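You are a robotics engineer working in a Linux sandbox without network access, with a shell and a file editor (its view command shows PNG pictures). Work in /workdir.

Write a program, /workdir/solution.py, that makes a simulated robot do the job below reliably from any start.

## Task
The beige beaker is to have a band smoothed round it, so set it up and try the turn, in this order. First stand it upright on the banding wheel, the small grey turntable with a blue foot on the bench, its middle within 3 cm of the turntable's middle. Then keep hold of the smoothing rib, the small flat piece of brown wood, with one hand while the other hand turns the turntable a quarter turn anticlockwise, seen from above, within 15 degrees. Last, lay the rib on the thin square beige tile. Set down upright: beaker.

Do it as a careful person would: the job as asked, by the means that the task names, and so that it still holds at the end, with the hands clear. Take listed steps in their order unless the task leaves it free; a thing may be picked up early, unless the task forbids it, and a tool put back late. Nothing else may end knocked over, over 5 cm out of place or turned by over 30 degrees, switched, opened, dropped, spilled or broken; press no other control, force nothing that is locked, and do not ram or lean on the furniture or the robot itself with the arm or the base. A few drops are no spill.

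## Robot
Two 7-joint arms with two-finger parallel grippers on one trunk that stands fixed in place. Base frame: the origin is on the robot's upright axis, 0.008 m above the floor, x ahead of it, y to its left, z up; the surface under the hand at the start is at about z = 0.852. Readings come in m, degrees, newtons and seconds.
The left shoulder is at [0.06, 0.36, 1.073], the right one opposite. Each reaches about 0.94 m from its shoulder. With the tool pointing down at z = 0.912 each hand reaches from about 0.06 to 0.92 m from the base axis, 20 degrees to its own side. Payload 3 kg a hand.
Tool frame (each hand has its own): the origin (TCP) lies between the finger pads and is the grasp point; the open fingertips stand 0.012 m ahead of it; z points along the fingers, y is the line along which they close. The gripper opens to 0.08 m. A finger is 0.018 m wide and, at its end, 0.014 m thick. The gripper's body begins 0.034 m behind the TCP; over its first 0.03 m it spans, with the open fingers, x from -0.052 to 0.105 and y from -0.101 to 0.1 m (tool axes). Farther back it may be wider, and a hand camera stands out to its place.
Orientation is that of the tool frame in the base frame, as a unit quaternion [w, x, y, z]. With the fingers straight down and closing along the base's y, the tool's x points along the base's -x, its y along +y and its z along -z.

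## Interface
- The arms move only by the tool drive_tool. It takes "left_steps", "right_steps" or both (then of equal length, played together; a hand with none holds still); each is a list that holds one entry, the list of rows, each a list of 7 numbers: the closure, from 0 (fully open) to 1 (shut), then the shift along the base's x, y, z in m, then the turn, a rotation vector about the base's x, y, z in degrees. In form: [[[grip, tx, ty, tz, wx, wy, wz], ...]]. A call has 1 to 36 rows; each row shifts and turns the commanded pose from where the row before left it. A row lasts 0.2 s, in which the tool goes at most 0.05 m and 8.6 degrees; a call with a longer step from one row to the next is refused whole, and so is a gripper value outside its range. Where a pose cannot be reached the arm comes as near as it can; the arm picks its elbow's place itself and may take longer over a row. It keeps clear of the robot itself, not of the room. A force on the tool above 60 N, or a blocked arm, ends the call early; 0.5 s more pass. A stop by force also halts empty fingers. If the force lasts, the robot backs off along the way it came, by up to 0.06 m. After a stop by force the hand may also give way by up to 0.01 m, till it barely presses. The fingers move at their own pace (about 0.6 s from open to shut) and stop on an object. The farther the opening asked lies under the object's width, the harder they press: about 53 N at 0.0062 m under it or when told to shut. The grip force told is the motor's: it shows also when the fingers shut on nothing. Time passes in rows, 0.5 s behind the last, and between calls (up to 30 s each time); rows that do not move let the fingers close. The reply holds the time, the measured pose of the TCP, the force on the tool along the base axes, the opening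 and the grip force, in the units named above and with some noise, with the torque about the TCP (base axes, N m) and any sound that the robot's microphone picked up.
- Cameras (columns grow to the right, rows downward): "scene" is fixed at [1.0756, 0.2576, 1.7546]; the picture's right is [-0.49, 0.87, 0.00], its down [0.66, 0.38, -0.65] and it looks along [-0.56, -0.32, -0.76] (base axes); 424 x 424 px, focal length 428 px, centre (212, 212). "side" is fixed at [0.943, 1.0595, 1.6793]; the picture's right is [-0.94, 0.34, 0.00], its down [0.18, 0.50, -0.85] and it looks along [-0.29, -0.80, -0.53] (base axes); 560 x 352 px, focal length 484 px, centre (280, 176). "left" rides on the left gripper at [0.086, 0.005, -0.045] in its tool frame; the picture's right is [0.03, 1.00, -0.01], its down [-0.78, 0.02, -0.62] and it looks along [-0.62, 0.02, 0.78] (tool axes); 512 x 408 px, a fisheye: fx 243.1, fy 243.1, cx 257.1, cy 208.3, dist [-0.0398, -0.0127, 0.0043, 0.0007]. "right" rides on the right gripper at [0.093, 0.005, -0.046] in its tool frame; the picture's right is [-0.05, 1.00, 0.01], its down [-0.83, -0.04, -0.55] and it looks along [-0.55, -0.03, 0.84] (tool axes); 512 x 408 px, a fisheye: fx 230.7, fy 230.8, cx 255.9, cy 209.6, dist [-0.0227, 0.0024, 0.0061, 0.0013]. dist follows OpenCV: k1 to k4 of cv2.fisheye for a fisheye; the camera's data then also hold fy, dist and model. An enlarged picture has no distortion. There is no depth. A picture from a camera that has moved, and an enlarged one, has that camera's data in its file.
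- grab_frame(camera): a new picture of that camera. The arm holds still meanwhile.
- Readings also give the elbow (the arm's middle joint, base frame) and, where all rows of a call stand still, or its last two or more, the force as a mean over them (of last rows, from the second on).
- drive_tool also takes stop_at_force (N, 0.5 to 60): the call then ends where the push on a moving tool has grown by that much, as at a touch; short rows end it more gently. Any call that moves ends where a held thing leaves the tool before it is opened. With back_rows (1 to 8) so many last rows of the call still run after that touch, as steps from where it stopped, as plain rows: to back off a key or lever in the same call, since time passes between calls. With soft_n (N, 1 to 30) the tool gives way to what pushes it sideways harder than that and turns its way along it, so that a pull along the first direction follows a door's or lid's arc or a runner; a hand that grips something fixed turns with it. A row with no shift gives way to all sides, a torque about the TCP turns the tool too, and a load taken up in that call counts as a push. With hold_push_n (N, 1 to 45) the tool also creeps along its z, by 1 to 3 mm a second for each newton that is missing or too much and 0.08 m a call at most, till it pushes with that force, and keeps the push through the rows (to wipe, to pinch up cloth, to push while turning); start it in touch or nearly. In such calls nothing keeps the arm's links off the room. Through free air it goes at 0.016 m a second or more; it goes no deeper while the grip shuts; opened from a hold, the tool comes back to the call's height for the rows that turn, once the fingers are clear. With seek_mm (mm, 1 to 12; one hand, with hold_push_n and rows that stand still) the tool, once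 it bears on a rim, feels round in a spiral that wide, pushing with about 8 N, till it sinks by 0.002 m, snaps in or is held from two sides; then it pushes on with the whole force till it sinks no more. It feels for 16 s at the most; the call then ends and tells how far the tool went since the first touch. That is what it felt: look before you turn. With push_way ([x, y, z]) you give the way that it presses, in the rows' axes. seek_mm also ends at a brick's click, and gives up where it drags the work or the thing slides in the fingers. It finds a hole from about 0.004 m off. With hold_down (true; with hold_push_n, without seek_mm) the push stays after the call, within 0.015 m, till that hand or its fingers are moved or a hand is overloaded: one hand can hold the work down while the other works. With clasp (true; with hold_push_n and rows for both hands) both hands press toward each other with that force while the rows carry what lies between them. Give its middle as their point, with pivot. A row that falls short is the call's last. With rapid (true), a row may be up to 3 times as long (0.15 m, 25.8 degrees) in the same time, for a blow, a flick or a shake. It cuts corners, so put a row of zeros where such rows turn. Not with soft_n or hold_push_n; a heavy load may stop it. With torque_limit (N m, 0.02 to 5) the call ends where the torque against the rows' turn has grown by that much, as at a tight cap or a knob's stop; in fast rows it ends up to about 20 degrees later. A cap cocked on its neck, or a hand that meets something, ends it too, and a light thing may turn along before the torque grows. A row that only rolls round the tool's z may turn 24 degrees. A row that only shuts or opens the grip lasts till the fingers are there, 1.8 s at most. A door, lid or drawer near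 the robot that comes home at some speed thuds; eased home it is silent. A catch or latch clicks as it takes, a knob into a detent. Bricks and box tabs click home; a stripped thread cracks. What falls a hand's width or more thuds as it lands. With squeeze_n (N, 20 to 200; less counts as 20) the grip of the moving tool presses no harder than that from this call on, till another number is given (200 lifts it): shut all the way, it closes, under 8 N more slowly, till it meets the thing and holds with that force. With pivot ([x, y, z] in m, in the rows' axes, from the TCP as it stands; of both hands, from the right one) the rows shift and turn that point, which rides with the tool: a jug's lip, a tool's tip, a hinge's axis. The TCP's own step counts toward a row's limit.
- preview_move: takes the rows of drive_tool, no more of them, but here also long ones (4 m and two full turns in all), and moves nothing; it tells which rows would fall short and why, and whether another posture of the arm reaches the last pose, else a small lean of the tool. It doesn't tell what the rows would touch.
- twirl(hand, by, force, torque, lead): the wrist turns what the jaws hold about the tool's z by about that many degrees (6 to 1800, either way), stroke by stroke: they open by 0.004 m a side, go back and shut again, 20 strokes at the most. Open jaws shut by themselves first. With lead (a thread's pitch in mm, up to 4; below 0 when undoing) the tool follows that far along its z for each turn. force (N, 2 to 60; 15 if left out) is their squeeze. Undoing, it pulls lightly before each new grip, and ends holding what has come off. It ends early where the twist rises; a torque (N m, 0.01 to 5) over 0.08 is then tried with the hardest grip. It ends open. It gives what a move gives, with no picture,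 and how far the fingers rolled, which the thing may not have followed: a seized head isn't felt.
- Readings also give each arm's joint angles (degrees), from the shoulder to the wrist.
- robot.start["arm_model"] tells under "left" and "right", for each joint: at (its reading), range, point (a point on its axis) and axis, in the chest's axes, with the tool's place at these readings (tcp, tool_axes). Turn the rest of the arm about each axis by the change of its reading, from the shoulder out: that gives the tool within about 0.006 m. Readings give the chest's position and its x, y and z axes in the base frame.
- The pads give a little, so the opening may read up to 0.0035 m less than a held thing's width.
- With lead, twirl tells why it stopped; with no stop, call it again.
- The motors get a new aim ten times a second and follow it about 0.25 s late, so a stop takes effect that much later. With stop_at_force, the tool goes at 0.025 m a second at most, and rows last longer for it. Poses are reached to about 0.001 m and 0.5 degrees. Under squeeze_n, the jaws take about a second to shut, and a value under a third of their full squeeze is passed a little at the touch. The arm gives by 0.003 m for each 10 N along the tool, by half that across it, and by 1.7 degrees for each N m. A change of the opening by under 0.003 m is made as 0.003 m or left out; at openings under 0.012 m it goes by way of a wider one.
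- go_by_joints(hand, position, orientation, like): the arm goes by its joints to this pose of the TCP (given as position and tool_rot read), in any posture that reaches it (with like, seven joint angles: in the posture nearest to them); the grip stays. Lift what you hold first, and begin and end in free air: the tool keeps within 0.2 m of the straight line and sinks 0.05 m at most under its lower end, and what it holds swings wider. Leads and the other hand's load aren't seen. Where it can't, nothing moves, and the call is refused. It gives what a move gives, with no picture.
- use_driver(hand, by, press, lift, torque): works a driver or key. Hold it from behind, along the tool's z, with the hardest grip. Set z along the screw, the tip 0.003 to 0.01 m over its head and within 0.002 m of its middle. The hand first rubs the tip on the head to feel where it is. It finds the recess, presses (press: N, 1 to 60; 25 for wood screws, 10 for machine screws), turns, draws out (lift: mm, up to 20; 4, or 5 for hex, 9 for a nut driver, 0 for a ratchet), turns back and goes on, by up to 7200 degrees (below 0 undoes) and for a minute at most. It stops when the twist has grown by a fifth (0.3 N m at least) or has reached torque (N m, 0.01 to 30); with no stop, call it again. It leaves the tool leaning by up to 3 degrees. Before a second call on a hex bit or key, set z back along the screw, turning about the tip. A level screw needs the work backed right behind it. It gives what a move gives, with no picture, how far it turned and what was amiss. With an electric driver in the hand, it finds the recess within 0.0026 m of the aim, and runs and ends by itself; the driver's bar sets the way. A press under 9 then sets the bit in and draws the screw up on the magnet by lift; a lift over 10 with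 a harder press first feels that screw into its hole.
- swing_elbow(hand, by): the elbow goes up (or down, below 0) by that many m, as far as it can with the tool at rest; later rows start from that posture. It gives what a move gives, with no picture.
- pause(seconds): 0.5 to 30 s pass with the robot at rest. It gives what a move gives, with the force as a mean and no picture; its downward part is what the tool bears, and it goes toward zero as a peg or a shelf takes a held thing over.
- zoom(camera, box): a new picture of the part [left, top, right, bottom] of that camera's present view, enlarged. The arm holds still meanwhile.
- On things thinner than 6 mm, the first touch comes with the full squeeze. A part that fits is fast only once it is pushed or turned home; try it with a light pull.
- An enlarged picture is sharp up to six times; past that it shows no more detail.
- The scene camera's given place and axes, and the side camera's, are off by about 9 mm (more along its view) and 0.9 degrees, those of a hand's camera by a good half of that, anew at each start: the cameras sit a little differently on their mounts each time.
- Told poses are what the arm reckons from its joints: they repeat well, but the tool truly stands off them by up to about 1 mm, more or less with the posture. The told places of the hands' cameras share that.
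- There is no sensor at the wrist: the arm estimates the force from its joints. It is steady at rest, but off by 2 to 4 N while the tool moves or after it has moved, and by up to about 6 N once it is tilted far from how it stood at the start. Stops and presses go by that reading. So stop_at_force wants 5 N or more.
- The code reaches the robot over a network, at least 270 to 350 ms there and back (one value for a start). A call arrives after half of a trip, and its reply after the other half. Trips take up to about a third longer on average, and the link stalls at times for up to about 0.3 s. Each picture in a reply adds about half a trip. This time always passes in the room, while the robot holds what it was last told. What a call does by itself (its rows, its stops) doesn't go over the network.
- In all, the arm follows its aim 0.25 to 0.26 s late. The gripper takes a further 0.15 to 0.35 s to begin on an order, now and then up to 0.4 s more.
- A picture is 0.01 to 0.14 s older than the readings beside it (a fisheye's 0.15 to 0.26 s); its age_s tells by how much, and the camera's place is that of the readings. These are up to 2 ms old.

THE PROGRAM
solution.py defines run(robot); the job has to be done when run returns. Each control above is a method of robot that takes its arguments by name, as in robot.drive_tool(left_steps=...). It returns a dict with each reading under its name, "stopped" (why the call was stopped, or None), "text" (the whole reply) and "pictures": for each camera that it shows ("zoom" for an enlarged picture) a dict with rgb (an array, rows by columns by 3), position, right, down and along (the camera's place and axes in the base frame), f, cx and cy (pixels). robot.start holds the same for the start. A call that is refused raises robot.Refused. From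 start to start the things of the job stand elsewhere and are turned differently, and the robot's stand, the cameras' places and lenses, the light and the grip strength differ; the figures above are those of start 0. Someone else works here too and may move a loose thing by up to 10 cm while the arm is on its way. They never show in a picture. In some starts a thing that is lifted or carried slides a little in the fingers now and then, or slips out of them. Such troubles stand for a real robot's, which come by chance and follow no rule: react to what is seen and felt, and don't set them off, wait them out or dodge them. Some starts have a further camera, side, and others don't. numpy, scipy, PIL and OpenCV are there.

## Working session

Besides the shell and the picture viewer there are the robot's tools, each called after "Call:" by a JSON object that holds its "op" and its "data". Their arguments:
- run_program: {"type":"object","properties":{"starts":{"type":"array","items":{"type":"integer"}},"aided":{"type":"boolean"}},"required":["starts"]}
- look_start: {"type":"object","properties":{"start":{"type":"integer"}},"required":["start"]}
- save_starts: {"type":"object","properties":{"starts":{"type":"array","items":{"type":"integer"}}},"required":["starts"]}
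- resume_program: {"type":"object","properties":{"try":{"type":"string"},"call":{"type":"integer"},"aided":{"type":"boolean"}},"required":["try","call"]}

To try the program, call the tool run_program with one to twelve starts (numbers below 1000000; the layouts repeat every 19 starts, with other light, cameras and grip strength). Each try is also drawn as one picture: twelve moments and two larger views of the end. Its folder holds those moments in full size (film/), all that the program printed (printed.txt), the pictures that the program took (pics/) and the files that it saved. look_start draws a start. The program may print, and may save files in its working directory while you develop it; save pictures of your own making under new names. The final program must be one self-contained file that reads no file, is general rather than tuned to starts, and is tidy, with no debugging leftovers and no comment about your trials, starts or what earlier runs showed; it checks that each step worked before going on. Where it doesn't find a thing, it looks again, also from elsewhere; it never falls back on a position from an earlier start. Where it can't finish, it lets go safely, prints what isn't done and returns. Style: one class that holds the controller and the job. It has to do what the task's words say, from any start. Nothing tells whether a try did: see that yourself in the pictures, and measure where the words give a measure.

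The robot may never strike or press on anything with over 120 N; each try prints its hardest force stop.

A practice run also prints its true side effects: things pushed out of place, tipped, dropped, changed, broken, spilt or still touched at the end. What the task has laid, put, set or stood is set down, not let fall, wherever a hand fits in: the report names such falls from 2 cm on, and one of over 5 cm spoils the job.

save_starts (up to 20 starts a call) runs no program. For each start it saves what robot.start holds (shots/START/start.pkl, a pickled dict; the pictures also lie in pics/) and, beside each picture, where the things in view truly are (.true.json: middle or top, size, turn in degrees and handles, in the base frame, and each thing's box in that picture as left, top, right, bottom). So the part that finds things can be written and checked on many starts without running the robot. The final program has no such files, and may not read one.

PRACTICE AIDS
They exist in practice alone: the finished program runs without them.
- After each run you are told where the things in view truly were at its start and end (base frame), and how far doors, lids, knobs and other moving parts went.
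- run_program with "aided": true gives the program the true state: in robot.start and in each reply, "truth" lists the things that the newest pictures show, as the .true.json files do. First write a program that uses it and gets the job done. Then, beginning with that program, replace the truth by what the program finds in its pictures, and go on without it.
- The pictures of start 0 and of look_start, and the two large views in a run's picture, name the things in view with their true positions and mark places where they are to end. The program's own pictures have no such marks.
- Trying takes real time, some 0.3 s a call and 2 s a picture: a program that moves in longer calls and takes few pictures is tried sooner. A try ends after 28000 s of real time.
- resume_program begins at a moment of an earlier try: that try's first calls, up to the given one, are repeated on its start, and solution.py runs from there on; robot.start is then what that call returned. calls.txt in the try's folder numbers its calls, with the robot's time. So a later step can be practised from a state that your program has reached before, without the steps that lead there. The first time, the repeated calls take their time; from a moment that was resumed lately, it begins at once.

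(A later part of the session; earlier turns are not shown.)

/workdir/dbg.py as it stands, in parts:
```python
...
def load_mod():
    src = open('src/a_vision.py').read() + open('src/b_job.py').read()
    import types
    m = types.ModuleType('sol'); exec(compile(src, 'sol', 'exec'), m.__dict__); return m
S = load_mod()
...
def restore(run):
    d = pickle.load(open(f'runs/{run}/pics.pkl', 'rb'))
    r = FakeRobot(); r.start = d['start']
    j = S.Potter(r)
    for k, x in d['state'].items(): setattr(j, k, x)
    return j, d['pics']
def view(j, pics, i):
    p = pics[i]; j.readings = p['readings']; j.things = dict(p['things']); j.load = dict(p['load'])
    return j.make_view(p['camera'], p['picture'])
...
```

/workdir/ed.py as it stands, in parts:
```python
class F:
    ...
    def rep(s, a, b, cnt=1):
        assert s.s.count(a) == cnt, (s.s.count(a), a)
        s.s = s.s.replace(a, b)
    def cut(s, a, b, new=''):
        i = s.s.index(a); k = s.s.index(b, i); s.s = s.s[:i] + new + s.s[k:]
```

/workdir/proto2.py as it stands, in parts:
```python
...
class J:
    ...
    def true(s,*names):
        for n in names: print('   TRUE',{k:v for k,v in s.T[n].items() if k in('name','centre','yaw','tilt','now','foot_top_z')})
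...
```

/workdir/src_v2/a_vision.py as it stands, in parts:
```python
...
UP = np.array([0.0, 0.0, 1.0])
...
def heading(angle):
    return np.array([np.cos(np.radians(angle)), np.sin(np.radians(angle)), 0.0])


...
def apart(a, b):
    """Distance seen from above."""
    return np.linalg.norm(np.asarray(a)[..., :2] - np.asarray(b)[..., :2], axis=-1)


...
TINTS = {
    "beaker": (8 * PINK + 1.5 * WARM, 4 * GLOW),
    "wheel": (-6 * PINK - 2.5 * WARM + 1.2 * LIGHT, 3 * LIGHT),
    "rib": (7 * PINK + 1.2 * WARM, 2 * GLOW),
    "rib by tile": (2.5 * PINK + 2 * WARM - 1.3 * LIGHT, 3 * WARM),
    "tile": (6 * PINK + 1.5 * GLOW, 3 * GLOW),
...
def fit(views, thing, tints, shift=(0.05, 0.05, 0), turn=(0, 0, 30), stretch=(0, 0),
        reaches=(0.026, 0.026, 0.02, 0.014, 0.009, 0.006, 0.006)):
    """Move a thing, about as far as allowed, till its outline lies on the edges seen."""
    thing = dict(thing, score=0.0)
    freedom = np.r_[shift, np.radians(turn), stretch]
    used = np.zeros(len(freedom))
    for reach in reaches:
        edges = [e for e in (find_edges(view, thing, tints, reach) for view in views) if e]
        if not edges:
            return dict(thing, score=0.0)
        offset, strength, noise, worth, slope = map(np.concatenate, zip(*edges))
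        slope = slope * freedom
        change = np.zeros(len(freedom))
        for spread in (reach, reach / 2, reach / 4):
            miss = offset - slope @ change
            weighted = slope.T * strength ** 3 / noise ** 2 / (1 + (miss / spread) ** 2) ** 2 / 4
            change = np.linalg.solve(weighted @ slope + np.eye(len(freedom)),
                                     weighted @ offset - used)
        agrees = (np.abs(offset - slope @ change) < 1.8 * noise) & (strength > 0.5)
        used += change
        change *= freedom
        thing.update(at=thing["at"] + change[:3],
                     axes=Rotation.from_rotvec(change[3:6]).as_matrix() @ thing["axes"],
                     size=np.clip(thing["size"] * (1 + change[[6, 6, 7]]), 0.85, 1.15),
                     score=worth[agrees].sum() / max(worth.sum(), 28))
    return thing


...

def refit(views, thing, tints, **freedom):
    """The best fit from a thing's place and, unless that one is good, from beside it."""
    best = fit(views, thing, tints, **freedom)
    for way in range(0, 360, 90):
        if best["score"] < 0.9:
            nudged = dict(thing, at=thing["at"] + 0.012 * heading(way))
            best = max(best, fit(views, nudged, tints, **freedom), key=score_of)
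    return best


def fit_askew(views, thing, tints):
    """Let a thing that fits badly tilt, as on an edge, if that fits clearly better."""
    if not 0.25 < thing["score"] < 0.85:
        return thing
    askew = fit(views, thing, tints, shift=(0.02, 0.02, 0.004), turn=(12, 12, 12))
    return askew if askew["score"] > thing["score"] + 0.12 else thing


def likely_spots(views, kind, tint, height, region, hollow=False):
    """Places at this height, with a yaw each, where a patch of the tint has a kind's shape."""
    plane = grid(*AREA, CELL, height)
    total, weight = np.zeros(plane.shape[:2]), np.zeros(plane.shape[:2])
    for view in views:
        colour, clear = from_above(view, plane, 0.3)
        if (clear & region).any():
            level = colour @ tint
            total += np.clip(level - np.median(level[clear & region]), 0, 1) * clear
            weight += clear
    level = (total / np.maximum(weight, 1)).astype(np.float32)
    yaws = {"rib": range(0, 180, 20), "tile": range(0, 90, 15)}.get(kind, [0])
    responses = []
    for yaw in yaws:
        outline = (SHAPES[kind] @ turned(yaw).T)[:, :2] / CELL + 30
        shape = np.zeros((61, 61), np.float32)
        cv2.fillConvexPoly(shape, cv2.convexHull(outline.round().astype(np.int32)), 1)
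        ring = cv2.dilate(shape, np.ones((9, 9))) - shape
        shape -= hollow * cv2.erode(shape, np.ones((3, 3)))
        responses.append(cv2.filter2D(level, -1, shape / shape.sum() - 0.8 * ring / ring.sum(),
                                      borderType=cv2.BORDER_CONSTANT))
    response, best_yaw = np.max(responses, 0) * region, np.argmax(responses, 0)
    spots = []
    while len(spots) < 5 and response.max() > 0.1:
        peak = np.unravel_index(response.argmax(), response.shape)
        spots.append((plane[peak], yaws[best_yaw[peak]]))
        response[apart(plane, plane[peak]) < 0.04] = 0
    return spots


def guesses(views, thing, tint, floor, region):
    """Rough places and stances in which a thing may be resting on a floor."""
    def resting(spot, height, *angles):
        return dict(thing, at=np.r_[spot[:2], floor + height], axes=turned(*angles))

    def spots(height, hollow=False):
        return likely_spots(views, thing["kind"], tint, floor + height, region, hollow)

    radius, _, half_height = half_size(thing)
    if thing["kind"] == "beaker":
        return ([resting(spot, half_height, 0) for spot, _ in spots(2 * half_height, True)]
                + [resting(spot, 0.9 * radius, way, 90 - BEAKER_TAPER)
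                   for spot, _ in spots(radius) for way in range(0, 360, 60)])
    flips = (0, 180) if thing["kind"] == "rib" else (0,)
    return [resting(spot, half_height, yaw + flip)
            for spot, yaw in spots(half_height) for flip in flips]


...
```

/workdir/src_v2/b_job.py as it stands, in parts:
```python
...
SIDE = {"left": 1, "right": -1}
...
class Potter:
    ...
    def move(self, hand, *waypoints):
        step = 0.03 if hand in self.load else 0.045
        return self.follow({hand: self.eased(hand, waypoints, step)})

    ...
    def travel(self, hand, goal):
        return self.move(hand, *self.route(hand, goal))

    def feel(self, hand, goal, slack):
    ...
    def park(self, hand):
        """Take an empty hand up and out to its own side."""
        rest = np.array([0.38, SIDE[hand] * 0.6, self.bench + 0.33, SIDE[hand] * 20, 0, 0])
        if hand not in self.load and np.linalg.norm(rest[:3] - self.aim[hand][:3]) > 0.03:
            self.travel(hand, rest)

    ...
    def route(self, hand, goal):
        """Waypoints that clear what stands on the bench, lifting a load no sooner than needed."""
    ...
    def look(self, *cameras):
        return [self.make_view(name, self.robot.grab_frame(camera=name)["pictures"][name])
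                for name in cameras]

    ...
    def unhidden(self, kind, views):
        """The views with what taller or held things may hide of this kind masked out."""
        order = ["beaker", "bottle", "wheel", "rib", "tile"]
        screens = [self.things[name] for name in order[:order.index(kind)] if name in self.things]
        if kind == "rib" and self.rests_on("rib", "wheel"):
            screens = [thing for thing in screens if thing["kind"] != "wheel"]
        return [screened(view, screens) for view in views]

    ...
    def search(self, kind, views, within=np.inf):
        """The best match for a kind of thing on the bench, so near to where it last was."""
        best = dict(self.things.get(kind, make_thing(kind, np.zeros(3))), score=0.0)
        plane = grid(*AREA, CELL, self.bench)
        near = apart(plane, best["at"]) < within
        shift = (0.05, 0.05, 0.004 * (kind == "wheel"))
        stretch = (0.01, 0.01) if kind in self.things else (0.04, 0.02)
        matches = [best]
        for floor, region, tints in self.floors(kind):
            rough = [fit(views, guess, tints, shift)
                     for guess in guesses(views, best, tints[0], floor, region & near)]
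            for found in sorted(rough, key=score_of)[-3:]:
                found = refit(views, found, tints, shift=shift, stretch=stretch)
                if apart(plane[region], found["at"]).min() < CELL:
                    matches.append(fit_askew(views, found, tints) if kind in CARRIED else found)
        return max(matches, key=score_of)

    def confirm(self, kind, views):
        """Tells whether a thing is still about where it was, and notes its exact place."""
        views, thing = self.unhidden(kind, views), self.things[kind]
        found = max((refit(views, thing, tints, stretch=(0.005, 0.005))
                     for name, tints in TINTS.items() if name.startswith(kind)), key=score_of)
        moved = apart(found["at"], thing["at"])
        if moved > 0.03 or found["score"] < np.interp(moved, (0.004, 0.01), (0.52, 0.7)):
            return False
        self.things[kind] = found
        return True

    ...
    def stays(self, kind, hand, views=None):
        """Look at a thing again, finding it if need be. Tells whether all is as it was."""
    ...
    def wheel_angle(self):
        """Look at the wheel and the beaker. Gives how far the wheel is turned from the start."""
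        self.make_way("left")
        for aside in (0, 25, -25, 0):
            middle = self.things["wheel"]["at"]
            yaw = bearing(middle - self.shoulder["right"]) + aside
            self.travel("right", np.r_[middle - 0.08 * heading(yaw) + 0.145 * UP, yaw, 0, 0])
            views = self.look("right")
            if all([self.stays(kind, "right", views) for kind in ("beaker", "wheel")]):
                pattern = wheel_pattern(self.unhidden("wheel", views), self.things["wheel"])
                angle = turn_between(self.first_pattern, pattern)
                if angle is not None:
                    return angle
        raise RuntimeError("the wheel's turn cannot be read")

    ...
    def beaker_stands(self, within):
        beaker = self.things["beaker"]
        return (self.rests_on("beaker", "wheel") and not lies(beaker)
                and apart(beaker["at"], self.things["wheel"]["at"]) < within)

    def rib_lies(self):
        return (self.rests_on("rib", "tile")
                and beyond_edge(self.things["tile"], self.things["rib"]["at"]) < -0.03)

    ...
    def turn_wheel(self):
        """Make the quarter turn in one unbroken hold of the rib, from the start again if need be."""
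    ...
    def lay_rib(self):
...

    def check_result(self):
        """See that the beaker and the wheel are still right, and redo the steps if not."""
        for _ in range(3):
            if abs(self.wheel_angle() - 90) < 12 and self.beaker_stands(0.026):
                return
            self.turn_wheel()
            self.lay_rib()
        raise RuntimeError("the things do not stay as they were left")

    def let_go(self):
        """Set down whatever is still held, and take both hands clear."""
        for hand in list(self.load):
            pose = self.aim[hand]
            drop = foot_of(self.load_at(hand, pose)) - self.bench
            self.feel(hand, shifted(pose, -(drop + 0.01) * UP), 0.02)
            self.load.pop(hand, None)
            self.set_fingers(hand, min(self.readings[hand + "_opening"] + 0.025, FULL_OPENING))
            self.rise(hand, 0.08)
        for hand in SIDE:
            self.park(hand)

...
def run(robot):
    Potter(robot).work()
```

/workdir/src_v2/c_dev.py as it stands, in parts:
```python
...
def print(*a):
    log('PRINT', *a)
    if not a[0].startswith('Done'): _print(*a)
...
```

View /tmp/m.png

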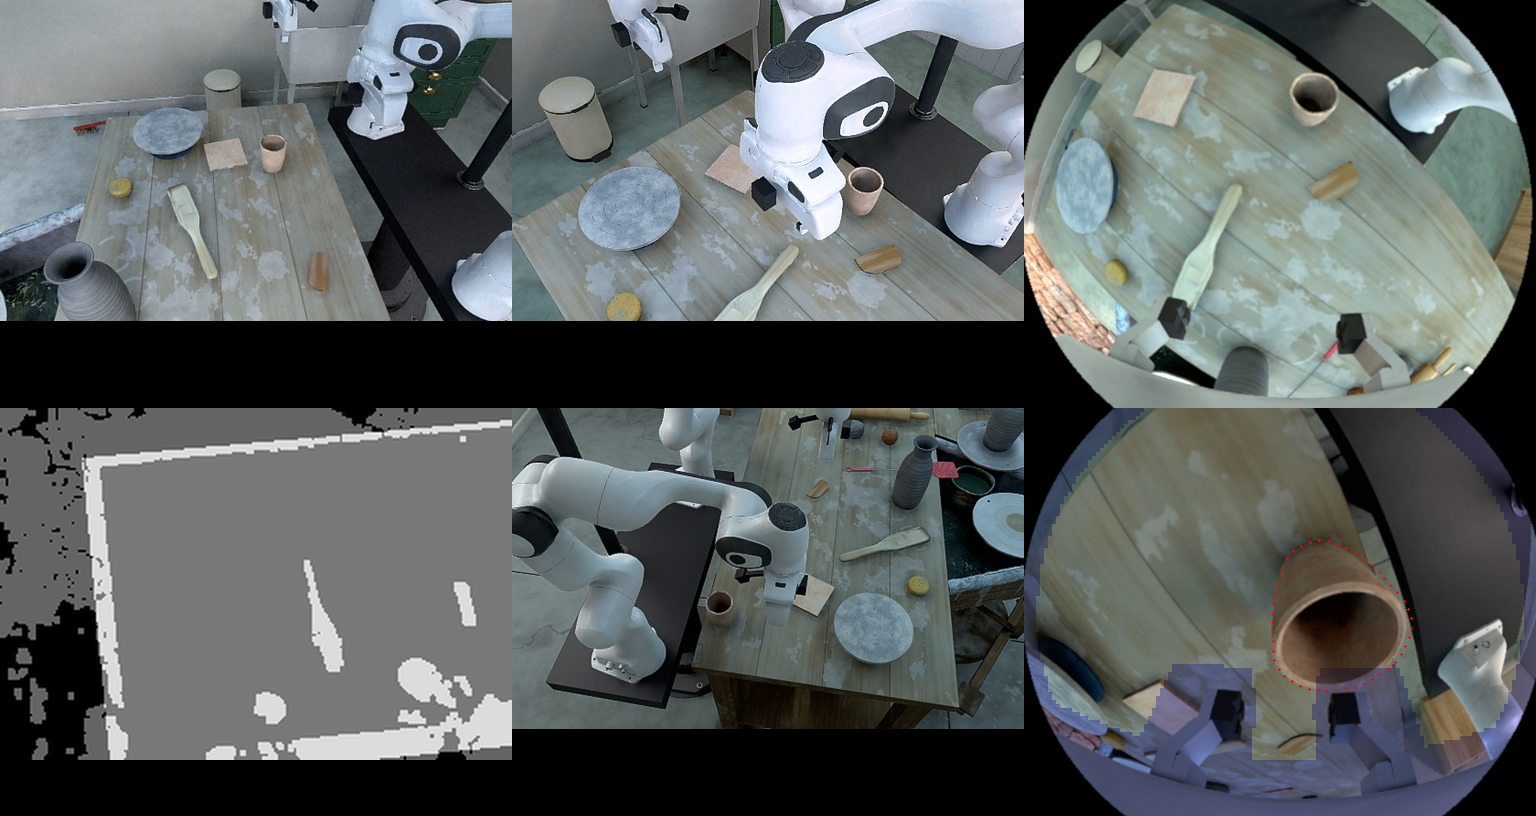

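```bash
cd /workdir && python3 - <<'EOF'
import json,glob,collections
z=collections.defaultdict(set)
for f in glob.glob('shots/*/pics/*.true.json'):
    for t in json.load(open(f))['things']:
        if 'size' in t: z[t['name']].add(tuple(t['size']))
print({k:v for k,v in z.items() if any(w in k for w in ('beaker','rib','tile','wheel'))})
from ed import F
with F('a_vision.py') as f:
    f.rep('for spot, yaw in spots(half_height) for flip','for spot, yaw in spots(min(half_height, 0.03)) for flip')
    f.rep('while len(spots) < 5 and','while len(spots) < 7 and')
    f.rep('''    used = np.zeros(len(freedom))
''','''    used = np.r_[np.zeros(6), (thing["size"][1:] - 1) / np.maximum(stretch, 1e-3)]
''')
    f.cut('def refit(','def fit_askew(','''def refit(views, thing, tints, **freedom):
    """The best fit, size included, from a thing's place and, if that is poor, from beside it."""
    best = dict(thing, score=0.0)
    for nudge in (np.zeros(3), *(0.012 * heading(way) for way in range(0, 360, 90))):
        if best["score"] < 0.9:
            found = fit(views, dict(thing, at=thing["at"] + nudge), tints,
                        stretch=(0.025, 0.012), **freedom)
            best = max(best, found, key=score_of)
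    return best


''')
with F('b_job.py') as f:
    f.rep('''        stretch = (0.01, 0.01) if kind in self.things else (0.04, 0.02)
''','')
    f.rep('shift=shift, stretch=stretch)','shift=shift)')
    f.rep('''max((refit(views, thing, tints, stretch=(0.005, 0.005))
                     for name, tints in TINTS.items() if name.startswith(kind)), key=score_of)''','''max((refit(views, thing, tints) for name, tints in TINTS.items()
                     if name.startswith(kind)), key=score_of)''')
    f.rep('''        return self.move(hand, *self.route(hand, goal))
''','''        """Go to a pose by a clear route, and by a new one if the arm falls short on the way."""
        held = hand in self.load
        for _ in range(3):
            if self.move(hand, *self.route(hand, goal)):
                return True
            if self.readings["stopped"] or held and hand not in self.load:
                break
        return False
''')
    f.rep('middle - 0.08 * heading(yaw) + 0.145 * UP','middle - 0.035 * heading(yaw) + 0.155 * UP')
    f.cut('    def check_result(','    def let_go(','''    def undisturbed(self):
        """Take both hands clear. Tells whether the things are then still where they were."""
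        for hand in SIDE:
            self.park(hand)
        views = self.look(*self.fixed_cameras)
        return all([self.stays(kind, "right", views) for kind in ("beaker", "rib", "tile")])

    def check_result(self):
        """See that the beaker, the wheel and the rib are all still right; redo what is not."""
        for _ in range(4):
            if abs(self.wheel_angle() - 90) > 12 or not self.beaker_stands(0.026):
                self.turn_wheel()
                self.lay_rib()
                continue
            undisturbed = self.undisturbed()
            if not self.rib_lies():
                self.lay_rib()
            elif undisturbed or self.beaker_stands(0.026):
                return
        raise RuntimeError("the things do not stay as they were left")

''')
    f.cut('    def undisturbed(','    def let_go(','''    def check_result(self):
        """See, last with the hands clear, that all is still right; redo what is not."""
        for _ in range(4):
            angle = self.wheel_angle()
            self.park("right")
            views = self.look(*self.fixed_cameras)
            for kind in ("beaker", "rib", "tile"):
                self.stays(kind, "right", views)
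            if abs(angle - 90) > 12 or not self.beaker_stands(0.026):
                self.turn_wheel()
            elif self.rib_lies():
                return
            self.lay_rib()
        raise RuntimeError("the things do not stay as they were left")

''')
EOF
cat > t29.py <<'EOF'
# replay the survey's searches
from dbg import *
import json, glob, sys
from multiprocessing import Pool
N = {'beaker': 'biscuit beaker', 'rib': 'wooden rib', 'tile': 'large biscuit tile', 'wheel': 'banding wheel top', 'bottle': 'slim clay bottle'}
def one(run):
    s = int(run.split('start')[1])
    j, pics = restore(run[5:]); vs = [view(j, pics, i) for i, p in enumerate(pics) if i < 10 and not p['things']]; j.things = {}
    tr = {t['name']: t for f in glob.glob(f'shots/{s%19}/pics/*.true.json') for t in json.load(open(f))['things']}
    out = f'{s:3d}'
    for k in ("wheel", "tile", "beaker", "rib", "bottle"):
        r = j.search(k, j.unhidden(k, vs)); j.things[k] = r
        d = S.apart(r['at'], tr[N[k]]['centre'])*1000 if N[k] in tr else -1
        out += f" | {k} {r['score']:.2f} {d:.0f}mm {r['size'][0]:.2f}" + (f" {r['size'][2]:.2f}" if k=='beaker' else '')
    return out
if __name__ == '__main__':
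    cv2.setNumThreads(0); print('\n'.join(Pool(4).map(one, sorted(glob.glob(sys.argv[1])))))
EOF
sh build.sh c_dev.py; OMP_NUM_THREADS=1 python3 t29.py 'runs/00[89]_*'
```

```text
{'biscuit beaker': {(0.078, 0.078, 0.095)}, 'banding wheel': {(0.15, 0.15), (0.16, 0.16, 0.042)}, 'wooden rib': {(0.1, 0.05, 0.006)}, 'large biscuit tile': {(0.12, 0.12, 0.011)}}
 11 | wheel 0.83 1mm 1.00 | tile 0.90 0mm 0.99 | beaker 0.92 1mm 1.01 1.01 | rib 0.89 1mm 0.98 | bottle 0.59 -1mm 0.98
 12 | wheel 0.81 3mm 1.01 | tile 0.82 1mm 0.99 | beaker 0.83 2mm 1.00 1.01 | rib 0.93 2mm 0.99 | bottle 0.53 -1mm 0.98
  3 | wheel 0.91 2mm 1.00 | tile 0.87 1mm 0.99 | beaker 0.82 2mm 1.01 1.00 | rib 0.91 2mm 1.00 | bottle 0.60 1mm 0.99
  4 | wheel 0.89 1mm 1.00 | tile 0.88 1mm 0.98 | beaker 0.75 2mm 1.02 1.01 | rib 0.90 0mm 0.99 | bottle 0.56 0mm 0.99
  7 | wheel 0.87 1mm 1.00 | tile 0.86 0mm 0.98 | beaker 0.84 2mm 1.02 1.01 | rib 0.93 1mm 0.99 | bottle 0.72 -1mm 0.99
  9 | wheel 0.82 2mm 1.00 | tile 0.88 1mm 0.99 | beaker 0.72 1mm 1.01 1.01 | rib 0.88 1mm 0.98 | bottle 0.50 2mm 1.00
 31 | wheel 0.91 1mm 1.00 | tile 0.85 2mm 0.99 | beaker 0.85 2mm 1.00 1.01 | rib 0.84 3mm 0.99 | bottle 0.58 -1mm 0.98
 32 | wheel 0.91 1mm 1.01 | tile 0.90 2mm 0.97 | beaker 0.76 1mm 1.01 1.01 | rib 0.91 1mm 0.98 | bottle 0.52 1mm 0.99
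 33 | wheel 0.87 1mm 1.00 | tile 0.92 1mm 0.99 | beaker 0.89 1mm 1.01 1.01 | rib 0.91 2mm 1.00 | bottle 0.68 -1mm 0.99
 34 | wheel 0.94 1mm 1.00 | tile 0.84 1mm 0.99 | beaker 0.77 3mm 1.03 1.00 | rib 0.88 1mm 0.98 | bottle 0.64 -1mm 1.00
 35 | wheel 0.79 1mm 1.00 | tile 0.86 1mm 0.99 | beaker 0.94 1mm 1.00 1.01 | rib 0.85 1mm 0.99 | bottle 0.67 -1mm 0.99
 36 | wheel 0.80 2mm 1.00 | tile 0.88 2mm 0.99 | beaker 0.96 3mm 1.00 1.02 | rib 0.95 3mm 1.00 | bottle 0.60 -1mm 0.99
 37 | wheel 0.88 0mm 1.00 | tile 0.84 0mm 0.99 | beaker 0.86 0mm 1.00 1.01 | rib 0.90 1mm 0.99 | bottle 0.59 2mm 0.99
 38 | wheel 0.88 2mm 1.00 | tile 0.87 1mm 0.99 | beaker 0.99 1mm 1.00 1.01 | rib 0.92 0mm 0.99 | bottle 0.50 3mm 1.00
 39 | wheel 0.90 3mm 1.00 | tile 0.81 1mm 0.98 | beaker 0.88 1mm 1.01 1.01 | rib 0.89 1mm 0.98 | bottle 0.51 1mm 0.99
 40 | wheel 0.86 1mm 1.00 | tile 0.89 0mm 0.99 | beaker 0.90 0mm 1.01 1.01 | rib 0.94 2mm 0.99 | bottle 0.59 2mm 1.00
 41 | wheel 0.93 1mm 1.00 | tile 0.90 1mm 0.99 | beaker 0.84 2mm 1.02 1.00 | rib 0.95 1mm 1.00 | bottle 0.20 414mm 1.00
 42 | wheel 0.74 2mm 1.01 | tile 0.76 1mm 0.98 | beaker 0.83 1mm 1.01 1.01 | rib 0.85 1mm 0.99 | bottle 0.62 1mm 0.98
```

```bash
cd /workdir && ls && cat build.sh && wc src/*.py && cat src/a_vision.py
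```

```text
__pycache__
build.sh
dbg.py
ed.py
lg.sh
mont.py
odd.sh
pics
proto.py
proto2.py
runs
shots
solution.py
src
src_v1
src_v2
start0
t1.py
t2.py
t20.py
t21.py
t22.py
t23.py
t24.py
t25.py
t26.py
t27.py
t28.py
t29.py
t3.py
t4.py
t5.py
t6.py
t7.py
t8.py
vis.py
# usage: sh build.sh [extra dev files in src/]
cd /workdir; cat src/a_vision.py src/b_job.py > solution.py; for f in "$@"; do cat src/$f >> solution.py; done; python3 -m py_compile solution.py
  495  2751 21959 src/a_vision.py
  794  4255 39365 src/b_job.py
   70   483  3843 src/c_dev.py
   66   309  3200 src/d_drop.py
 1425  7798 68367 total
"""Stand the beaker on the banding wheel, give the wheel a quarter turn while the other
hand holds the rib, then lay the rib on the tile.

Lengths are in m, angles in degrees, places in the base frame.
A pose is [x, y, z, yaw, pitch, roll]; with all angles zero the fingers point down.
A view is a picture with its camera's place ("eye") and "axes".
A thing has a "kind", a middle ("at"), "axes", a "size" factor per axis and a "score",
the share of its outline that the pictures bear out.
"""
import itertools

import cv2
import numpy as np
from scipy.spatial.transform import Rotation

UP = np.array([0.0, 0.0, 1.0])
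FINGERS_DOWN = np.diag([-1.0, 1.0, -1.0])
AREA = ((0.16, -0.56), (1.04, 0.72))
CELL = 0.005
NOMINAL_BENCH = 0.86


# ---------------------------------------------------------------- geometry

def heading(angle):
    return np.array([np.cos(np.radians(angle)), np.sin(np.radians(angle)), 0.0])


def bearing(vector):
    return np.degrees(np.arctan2(vector[1], vector[0]))


def apart(a, b):
    """Distance seen from above."""
    return np.linalg.norm(np.asarray(a)[..., :2] - np.asarray(b)[..., :2], axis=-1)


def wrap(angle, around=0.0, period=360.0):
    return around + (angle - around + period / 2) % period - period / 2


def turned(yaw, pitch=0.0, roll=0.0):
    return Rotation.from_euler("ZYX", [yaw, pitch, roll], degrees=True).as_matrix()


def tool_axes(pose):
    return turned(*pose[3:]) @ FINGERS_DOWN


def shifted(pose, shift):
    return np.r_[pose[:3] + shift, pose[3:]]


def at_height(pose, z):
    return np.r_[pose[:2], z, pose[3:]]


def make_pose(at, turn, near_yaw):
    yaw, pitch, roll = Rotation.from_matrix(turn).as_euler("ZYX", degrees=True)
    return np.r_[at, wrap(yaw, near_yaw), pitch, roll]


def grid(low, high, cell, z):
    x, y = np.meshgrid(*(np.arange(a, b, cell) for a, b in zip(low, high)), indexing="ij")
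    return np.stack([x, y, np.full_like(x, z)], -1)


def block(low, high):
    """Points that fill a box."""
    ticks = [np.linspace(a, b, int(abs(b - a) / 0.025) + 2) for a, b in zip(low, high)]
    return np.array(list(itertools.product(*ticks)))


def lathe(*profile):
    return np.array([r * heading(a) + z * UP for r, z in profile for a in range(0, 360, 9)])


def slab(half_outline, thickness):
    return np.array([(side * x, y, face * thickness / 2)
                     for x, y in half_outline for side in (1, -1) for face in (1, -1)])


# ---------------------------------------------------------------- things

SHAPES = {
    "beaker": lathe((0.028, -0.0475), (0.032, -0.039), (0.0375, -0.003), (0.039, 0.015),
                    (0.039, 0.0475)),
    "wheel": lathe((0.11, -0.001), (0.11, 0.001)),
    "rib": slab([(0.05, -0.025), (0.0495, -0.002), (0.046, 0.009), (0.036, 0.019),
                 (0.023, 0.024)], 0.006),
    "tile": slab([(0.06, -0.06), (0.06, 0.06)], 0.011),
    "bottle": lathe((0.045, -0.13), (0.055, -0.07), (0.055, 0.02), (0.03, 0.13)),
}
CARRIED = ("beaker", "rib")
WHEEL_HEIGHT = 0.063
BEAKER_TAPER = 5.0

# Weights on log red, green and blue. PINK and GLOW are blind to the bench's browns and greys.
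PINK = np.array([1.0, -1.5, 0.5])
WARM = np.array([1.0, 0.0, -1.0])
LIGHT = np.array([0.0, 1.0, 0.0])
GLOW = WARM + 0.8 * LIGHT
# A main and a second tint, each about 1 higher on the thing than around it.
# A patch that stands out by GAUDY or more is something else.
GAUDY = 3.2
TINTS = {
    "beaker": (8 * PINK + 1.5 * WARM, 4 * GLOW),
    "wheel": (-6 * PINK - 2.5 * WARM + 1.2 * LIGHT, 3 * LIGHT),
    "rib": (7 * PINK + 1.2 * WARM, 2 * GLOW),
    "rib by tile": (2.5 * PINK + 2 * WARM - 1.3 * LIGHT, 3 * WARM),
    "tile": (6 * PINK + 1.5 * GLOW, 3 * GLOW),
    "bottle": (-1.2 * LIGHT - 1.5 * WARM, -LIGHT),
}


def make_thing(kind, at, axes=np.eye(3), size=np.ones(3)):
    return {"kind": kind, "at": np.array(at, float), "axes": axes, "size": size, "score": 0.0}


def corners(thing):
    return thing["at"] + SHAPES[thing["kind"]] * thing["size"] @ thing["axes"].T


def half_size(thing):
    return np.abs(SHAPES[thing["kind"]]).max(0) * thing["size"]


def top_of(thing):
    return corners(thing)[:, 2].max()


def foot_of(thing):
    return corners(thing)[:, 2].min()


def lean_of(thing):
    return np.degrees(np.arccos(np.clip(thing["axes"][2, 2], -1, 1)))


def lies(thing):
    return lean_of(thing) > 45


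def beyond_edge(tile, points):
    """How far points are outside a tile, seen from above; below zero if they are over it."""
    return (np.abs((points - tile["at"]) @ tile["axes"]) - half_size(tile))[..., :2].max(-1)


# ---------------------------------------------------------------- cameras

def fisheye_radius(view, angle):
    return angle * (1 + sum(k * angle ** (2 * i + 2) for i, k in enumerate(view["dist"])))


def project(view, points):
    local = (points - view["eye"]) @ view["axes"]
    if view.get("model") == "fisheye":
        off = np.hypot(local[..., 0], local[..., 1]) + 1e-12
        scale = fisheye_radius(view, np.minimum(np.arctan2(off, local[..., 2]), 1.5)) / off
    else:
        scale = 1 / np.maximum(local[..., 2], 1e-3)
    focal = np.array([view["f"], view.get("fy", view["f"])])
    return local[..., :2] * scale[..., None] * focal + [view["cx"] - 0.5, view["cy"] - 0.5]


def rays(view, pixels):
    flat = (pixels + 0.5 - [view["cx"], view["cy"]]) / [view["f"], view.get("fy", view["f"])]
    off = np.linalg.norm(flat, axis=-1, keepdims=True) + 1e-12
    angle = np.arctan(off)
    if view.get("model") == "fisheye":
        for _ in range(8):
            angle = np.minimum(angle * off / fisheye_radius(view, angle), 1.5)
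    return np.concatenate([flat / off * np.sin(angle), np.cos(angle)], -1) @ view["axes"].T


def read(view, pixels):
    """Log colours at a 2-D array of pixels, and whether the sight is clear there."""
    pixels = pixels.astype(np.float32)
    return (cv2.remap(view["colour"], pixels, None, cv2.INTER_LINEAR),
            cv2.remap(view["clear"], pixels, None, cv2.INTER_NEAREST) > 0)


def from_above(view, plane, steepness):
    """The picture laid on a level grid, and where the camera sees that grid well."""
    colour, clear = read(view, project(view, plane))
    sight = view["eye"] - plane
    return colour, clear & (sight[..., 2] > steepness * np.linalg.norm(sight, axis=-1))


def smooth(image, weight, sigma):
    weight = weight.astype(np.float32)
    return (cv2.GaussianBlur(image.astype(np.float32) * weight, (0, 0), sigma)
            / (cv2.GaussianBlur(weight, (0, 0), sigma) + 1e-6))


def grain(colour, clear):
    """The fine pattern of a surface, without its shading."""
    light = colour[..., 1:].mean(-1)
    return np.clip(smooth(light, clear, 0.7) - smooth(light, clear, 5), -0.1, 0.1) * clear


def remount(view, error):
    """Correct a camera's told place by a shift and a turn in its own axes."""
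    axes = np.array([view["right"], view["down"], view["along"]], float).T
    view["eye"] = view["position"] + axes @ error[:3]
    view["axes"] = axes @ Rotation.from_rotvec(error[3:]).as_matrix()


def match_patches(views, height, reach, cell=0.003, half=13):
    """Pairs of views, with their rays in camera axes, that show one spot of the bench."""
    plane = grid(*AREA, cell, height)
    patterns, usable = [], []
    for view in views:
        colour, clear = from_above(view, plane, 0.5)
        patterns.append(np.pad(grain(colour, clear), half + reach))
        usable.append(cv2.erode(clear.astype(np.uint8), np.ones((2 * half + 1,) * 2),
                                borderValue=0) > 0)
    pairs = []
    span = 2 * (half + reach) + 1
    for a, b in itertools.combinations(range(len(views)), 2):
        for i, j in np.argwhere((usable[a] & usable[b])[::20, ::20]) * 20:
            patch = patterns[a][i:i + span, j:j + span][reach:-reach, reach:-reach]
            likeness = cv2.matchTemplate(patterns[b][i:i + span, j:j + span], patch,
                                         cv2.TM_CCOEFF_NORMED)
            k, m = np.unravel_index(likeness.argmax(), likeness.shape)
            if likeness[k, m] < 0.7 or min(k, m) == 0 or max(k, m) == 2 * reach:
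                continue
            before, after = likeness[[k - 1, k], [m, m - 1]], likeness[[k + 1, k], [m, m + 1]]
            sharpness = 2 * likeness[k, m] - before - after
            if sharpness.min() < 0.04:
                continue
            shift = (np.array([k, m]) - reach + (after - before) / 2 / sharpness) * cell
            pairs.append((a, b, (plane[i, j] - views[a]["eye"]) @ views[a]["axes"],
                          (plane[i, j] + [*shift, 0] - views[b]["eye"]) @ views[b]["axes"]))
    return pairs


def calibrate(views):
    """The bench's height and the cameras' mounting errors that make the views agree."""
    cameras = sorted({view["camera"] for view in views})
    doubt = np.r_[np.concatenate([np.repeat((0.004, 0.007) if name in ("left", "right")
                                            else (0.009, 0.013), 3) for name in cameras]), 0.02]

    def unpack(guess):
        errors = dict(zip(cameras, (guess * doubt)[:-1].reshape(-1, 6)))
        for view in views:
            remount(view, errors[view["camera"]])
        return NOMINAL_BENCH + guess[-1] * doubt[-1], errors

    def gaps(guess, a, b, rays_a, rays_b):
        height = unpack(guess)[0]
        eyes, axes = (np.array([view[key] for view in views]) for key in ("eye", "axes"))
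        spots = []
        for index, local in ((a, rays_a), (b, rays_b)):
            ray = np.einsum("nij,nj->ni", axes[index], local)
            spots.append(eyes[index, :2] + ray[:, :2] * (height - eyes[index, 2:]) / ray[:, 2:])
        return spots[0] - spots[1]

    guess = np.zeros(len(doubt))
    unit = np.eye(len(doubt))
    for reach, spreads in ((14, (0.012, 0.008, 0.005, 0.003, 0.002)),
                           (3, (0.0015, 0.001, 0.0007, 0.0007, 0.0007))):
        pairs = match_patches(views, unpack(guess)[0], reach)
        if len(pairs) < 60:
            return None
        pairs = [np.array(column) for column in zip(*pairs)]
        for spread in spreads:
            gap = gaps(guess, *pairs)
            slope = np.stack([(gaps(guess + 0.01 * e, *pairs) - gap).ravel() / 0.01
                              for e in unit], 1)
            weight = np.repeat(1 / (1 + (gap ** 2).sum(1) / spread ** 2) ** 2, 2)
            weighted = slope.T * weight * 0.1 / spread ** 2
            guess -= np.linalg.solve(weighted @ slope + unit, weighted @ gap.ravel() + guess)
    if np.median(np.linalg.norm(gaps(guess, *pairs), axis=1)) > 0.002:
        return None
    return unpack(guess)


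def map_bench(views, height):
    """Two masks over the AREA grid: the bench's top, and what lies about on it."""
    plane = grid(*AREA, CELL, height)
    colours, clear = map(np.array, zip(*(from_above(view, plane, 0.4) for view in views)))
    patterns = np.array([grain(*layer) for layer in zip(colours, clear)])
    count, power = clear.sum(0), (patterns ** 2).sum(0)
    agreement = (smooth(patterns.sum(0) ** 2 - power, count > 1, 4)
                 / (smooth((count - 1) * power, count > 1, 4) + 1e-9))
    level = cv2.morphologyEx((agreement > 0.25).astype(np.uint8), cv2.MORPH_OPEN, np.ones((9, 9)))
    patch = max(cv2.findContours(level, cv2.RETR_EXTERNAL, cv2.CHAIN_APPROX_SIMPLE)[0],
                key=cv2.contourArea)
    rectangle = cv2.boxPoints(cv2.minAreaRect(patch)).round().astype(np.int32)
    top = cv2.fillConvexPoly(np.zeros_like(level), rectangle, 1) > 0
    layers = [np.ma.array(colour - np.median(colour[seen & top], 0), mask=np.dstack([~seen] * 3))
              for colour, seen in zip(colours, clear) if (seen & top).any()]
    mosaic = np.ma.median(np.ma.stack(layers), 0).filled(0)
    glow = mosaic @ GLOW
    odd = (np.abs(mosaic @ PINK) > 0.035) | (glow < -0.5) | (mosaic @ WARM > 0.25)
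    odd |= glow - smooth(glow, top & ~odd, 10) > 0.11
    return top, cv2.morphologyEx(odd.astype(np.uint8), cv2.MORPH_OPEN, np.ones((3, 3))) > 0


# ---------------------------------------------------------------- finding things

def silhouette(view, thing, count=48):
    """Points along a thing's outline in a view, their pixels and outward directions."""
    points = corners(thing)
    ahead = thing["at"] - view["eye"]
    across = np.cross(view["axes"][:, 1], ahead)
    basis = np.array([across, np.cross(ahead, across), ahead])
    local = (points - view["eye"]) @ (basis.T / np.linalg.norm(basis, axis=1))
    flat = (local[:, :2] / np.maximum(local[:, 2:], 0.01)).astype(np.float32)
    hull = cv2.convexHull(flat, returnPoints=False)[:, 0]
    loop = np.r_[hull, hull[0]]
    way = np.r_[0, np.linalg.norm(np.diff(flat[loop], axis=0), axis=1).cumsum()]
    marks = (np.arange(count) + np.array([[0.5], [0.4], [0.6]])) / count * way[-1]
    rim = np.stack([np.interp(marks, way, column) for column in points[loop].T], -1)
    pixels, behind, beyond = project(view, rim)
    outward = (beyond - behind)[:, ::-1] * [1, -1]
    return rim[0], pixels, outward / (np.linalg.norm(outward, axis=1, keepdims=True) + 1e-9)


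def screened(view, screens):
    """A copy of a view in which what lies behind these things counts as hidden."""
    clear = view["clear"].copy()
    for thing in screens:
        if (thing["at"] - view["eye"]) @ view["axes"][:, 2] > 0.02:
            outline = silhouette(view, thing)[1].round().astype(np.int32)
            cv2.fillPoly(clear, [outline], 0)
            cv2.polylines(clear, [outline], True, 0, 5)
    return dict(view, clear=clear)


def find_edges(view, thing, tints, reach):
    """Look across the outline for steps in the tints.

    Gives, for each outline point in sight, how far out the step lies (m), its strength
    (0 to 1), its uncertainty (m), its worth as evidence (less where the points crowd),
    and how the point moves outward with the thing's shift, turn, width and height.
    """
    rim, pixels, outward = silhouette(view, thing)
    gain = ((project(view, rim + 1e-4 * np.eye(3)[:, None]) - pixels) * outward).sum(-1).T / 1e-4
    density = np.linalg.norm(gain, axis=1) + 1e-6
    stride = np.maximum(reach * density, 5) / 12
    along = stride[:, None] * np.arange(-12, 13)
    colour, clear = read(view, pixels[:, None] + along[..., None] * outward[:, None])
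    seen = clear[:, 8:17].all(1)
    if seen.sum() < 12:
        return None
    level, second = (colour @ tint for tint in tints)
    inner, outer = (level[seen, part][clear[seen, part]] for part in (slice(9), slice(16, 25)))
    inside, outside = np.percentile(inner, 55), np.percentile(outer, 45)
    level = np.clip((level - outside) / max(inside - outside, 0.4), 0, 1)
    window = np.array([[1, 1, 1, 0.5, 0, -0.5, -1, -1, -1]]) / 3.5
    whole = cv2.erode(clear.astype(np.uint8), np.ones(window.shape))
    step = cv2.filter2D(level, -1, window) + 0.8 * np.tanh(cv2.filter2D(second, -1, window))
    step = (step * whole)[:, 3:-3]
    best = 1 + (step * (1 - 0.3 * np.linspace(-1, 1, 19) ** 2))[:, 1:-1].argmax(1)
    before, strength, after = (step[np.arange(len(step)), best + k] for k in (-1, 0, 1))
    between = np.clip((after - before) / 2 / np.maximum(2 * strength - before - after, 1e-3),
                      -1, 1)
    offset = (best - 9 + between) * stride / density
    normal, arm = gain / density[:, None], rim - thing["at"]
    stretch = (normal @ thing["axes"]) * (arm @ thing["axes"])
    slope = np.c_[normal, np.cross(arm, normal), stretch[:, :2].sum(1), stretch[:, 2]]
    noise = np.hypot(0.0008, 0.6 / density)
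    worth = np.minimum(apart(pixels, np.roll(pixels, 1, 0)) / 4, 1)
    strength = np.clip(strength, 0, 1) * (inside - outside < GAUDY)
    return [part[seen] for part in (offset, strength, noise, worth, slope)]


def fit(views, thing, tints, shift=(0.05, 0.05, 0), turn=(0, 0, 30), stretch=(0, 0),
        reaches=(0.026, 0.026, 0.02, 0.014, 0.009, 0.006, 0.006)):
    """Move a thing, about as far as allowed, till its outline lies on the edges seen."""
    thing = dict(thing, score=0.0)
    freedom = np.r_[shift, np.radians(turn), stretch]
    used = np.r_[np.zeros(6), (thing["size"][1:] - 1) / np.maximum(stretch, 1e-3)]
    for reach in reaches:
        edges = [e for e in (find_edges(view, thing, tints, reach) for view in views) if e]
        if not edges:
            return dict(thing, score=0.0)
        offset, strength, noise, worth, slope = map(np.concatenate, zip(*edges))
        slope = slope * freedom
        change = np.zeros(len(freedom))
        for spread in (reach, reach / 2, reach / 4):
            miss = offset - slope @ change
            weighted = slope.T * strength ** 3 / noise ** 2 / (1 + (miss / spread) ** 2) ** 2 / 4
            change = np.linalg.solve(weighted @ slope + np.eye(len(freedom)),
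                                     weighted @ offset - used)
        agrees = (np.abs(offset - slope @ change) < 1.8 * noise) & (strength > 0.5)
        used += change
        change *= freedom
        thing.update(at=thing["at"] + change[:3],
                     axes=Rotation.from_rotvec(change[3:6]).as_matrix() @ thing["axes"],
                     size=np.clip(thing["size"] * (1 + change[[6, 6, 7]]), 0.85, 1.15),
                     score=worth[agrees].sum() / max(worth.sum(), 28))
    return thing


def score_of(thing):
    return thing["score"]


def refit(views, thing, tints, **freedom):
    """The best fit, size included, from a thing's place and, if that is poor, from beside it."""
    best = dict(thing, score=0.0)
    for nudge in (np.zeros(3), *(0.012 * heading(way) for way in range(0, 360, 90))):
        if best["score"] < 0.9:
            found = fit(views, dict(thing, at=thing["at"] + nudge), tints,
                        stretch=(0.025, 0.012), **freedom)
            best = max(best, found, key=score_of)
    return best


def fit_askew(views, thing, tints):
    """Let a thing that fits badly tilt, as on an edge, if that fits clearly better."""
    if not 0.25 < thing["score"] < 0.85:
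        return thing
    askew = fit(views, thing, tints, shift=(0.02, 0.02, 0.004), turn=(12, 12, 12))
    return askew if askew["score"] > thing["score"] + 0.12 else thing


def likely_spots(views, kind, tint, height, region, hollow=False):
    """Places at this height, with a yaw each, where a patch of the tint has a kind's shape."""
    plane = grid(*AREA, CELL, height)
    total, weight = np.zeros(plane.shape[:2]), np.zeros(plane.shape[:2])
    for view in views:
        colour, clear = from_above(view, plane, 0.3)
        if (clear & region).any():
            level = colour @ tint
            total += np.clip(level - np.median(level[clear & region]), 0, 1) * clear
            weight += clear
    level = (total / np.maximum(weight, 1)).astype(np.float32)
    yaws = {"rib": range(0, 180, 20), "tile": range(0, 90, 15)}.get(kind, [0])
    responses = []
    for yaw in yaws:
        outline = (SHAPES[kind] @ turned(yaw).T)[:, :2] / CELL + 30
        shape = np.zeros((61, 61), np.float32)
        cv2.fillConvexPoly(shape, cv2.convexHull(outline.round().astype(np.int32)), 1)
        ring = cv2.dilate(shape, np.ones((9, 9))) - shape
        shape -= hollow * cv2.erode(shape, np.ones((3, 3)))
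        responses.append(cv2.filter2D(level, -1, shape / shape.sum() - 0.8 * ring / ring.sum(),
                                      borderType=cv2.BORDER_CONSTANT))
    response, best_yaw = np.max(responses, 0) * region, np.argmax(responses, 0)
    spots = []
    while len(spots) < 7 and response.max() > 0.1:
        peak = np.unravel_index(response.argmax(), response.shape)
        spots.append((plane[peak], yaws[best_yaw[peak]]))
        response[apart(plane, plane[peak]) < 0.04] = 0
    return spots


def guesses(views, thing, tint, floor, region):
    """Rough places and stances in which a thing may be resting on a floor."""
    def resting(spot, height, *angles):
        return dict(thing, at=np.r_[spot[:2], floor + height], axes=turned(*angles))

    def spots(height, hollow=False):
        return likely_spots(views, thing["kind"], tint, floor + height, region, hollow)

    radius, _, half_height = half_size(thing)
    if thing["kind"] == "beaker":
        return ([resting(spot, half_height, 0) for spot, _ in spots(2 * half_height, True)]
                + [resting(spot, 0.9 * radius, way, 90 - BEAKER_TAPER)
                   for spot, _ in spots(radius) for way in range(0, 360, 60)])
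    flips = (0, 180) if thing["kind"] == "rib" else (0,)
    return [resting(spot, half_height, yaw + flip)
            for spot, yaw in spots(min(half_height, 0.03)) for flip in flips]


def wheel_pattern(views, wheel):
    """The mottling of the wheel's top by radius (rows) and degree round it (columns)."""
    circle = np.array([heading(angle) for angle in range(-20, 380)])
    radii = np.linspace(0.35, 0.93, 36) * half_size(wheel)[0]
    plane = np.r_[wheel["at"][:2], top_of(wheel)] + radii[:, None, None] * circle
    total = weight = 0
    for view in views:
        colour, clear = from_above(view, plane, 0.5)
        pattern, clear = grain(colour, clear)[:, 20:-20], clear[:, 20:-20]
        rings = pattern.sum(1, keepdims=True) / np.maximum(clear.sum(1, keepdims=True), 1)
        total = total + (pattern - rings) * clear
        weight = weight + clear
    return total / np.maximum(weight, 1), weight > 0


def turn_between(before, after):
    """How far anticlockwise one wheel pattern lies from another; None if unclear."""
    def by_turn(a, b):
        return np.fft.irfft((np.fft.rfft(a).conj() * np.fft.rfft(b)).sum(0))

    (old, old_seen), (new, new_seen) = before, after
    power = by_turn(old ** 2, new_seen) * by_turn(old_seen, new ** 2)
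    likeness = by_turn(old, new) / np.sqrt(np.maximum(power, 1e-9))
    likeness[by_turn(old_seen, new_seen) < 0.15 * old.size] = 0
    best = int(likeness.argmax())
    rival = likeness[np.abs(wrap(np.arange(360) - best)) > 8].max()
    return wrap(best) if likeness[best] > max(0.25, 1.5 * rival) else None
```

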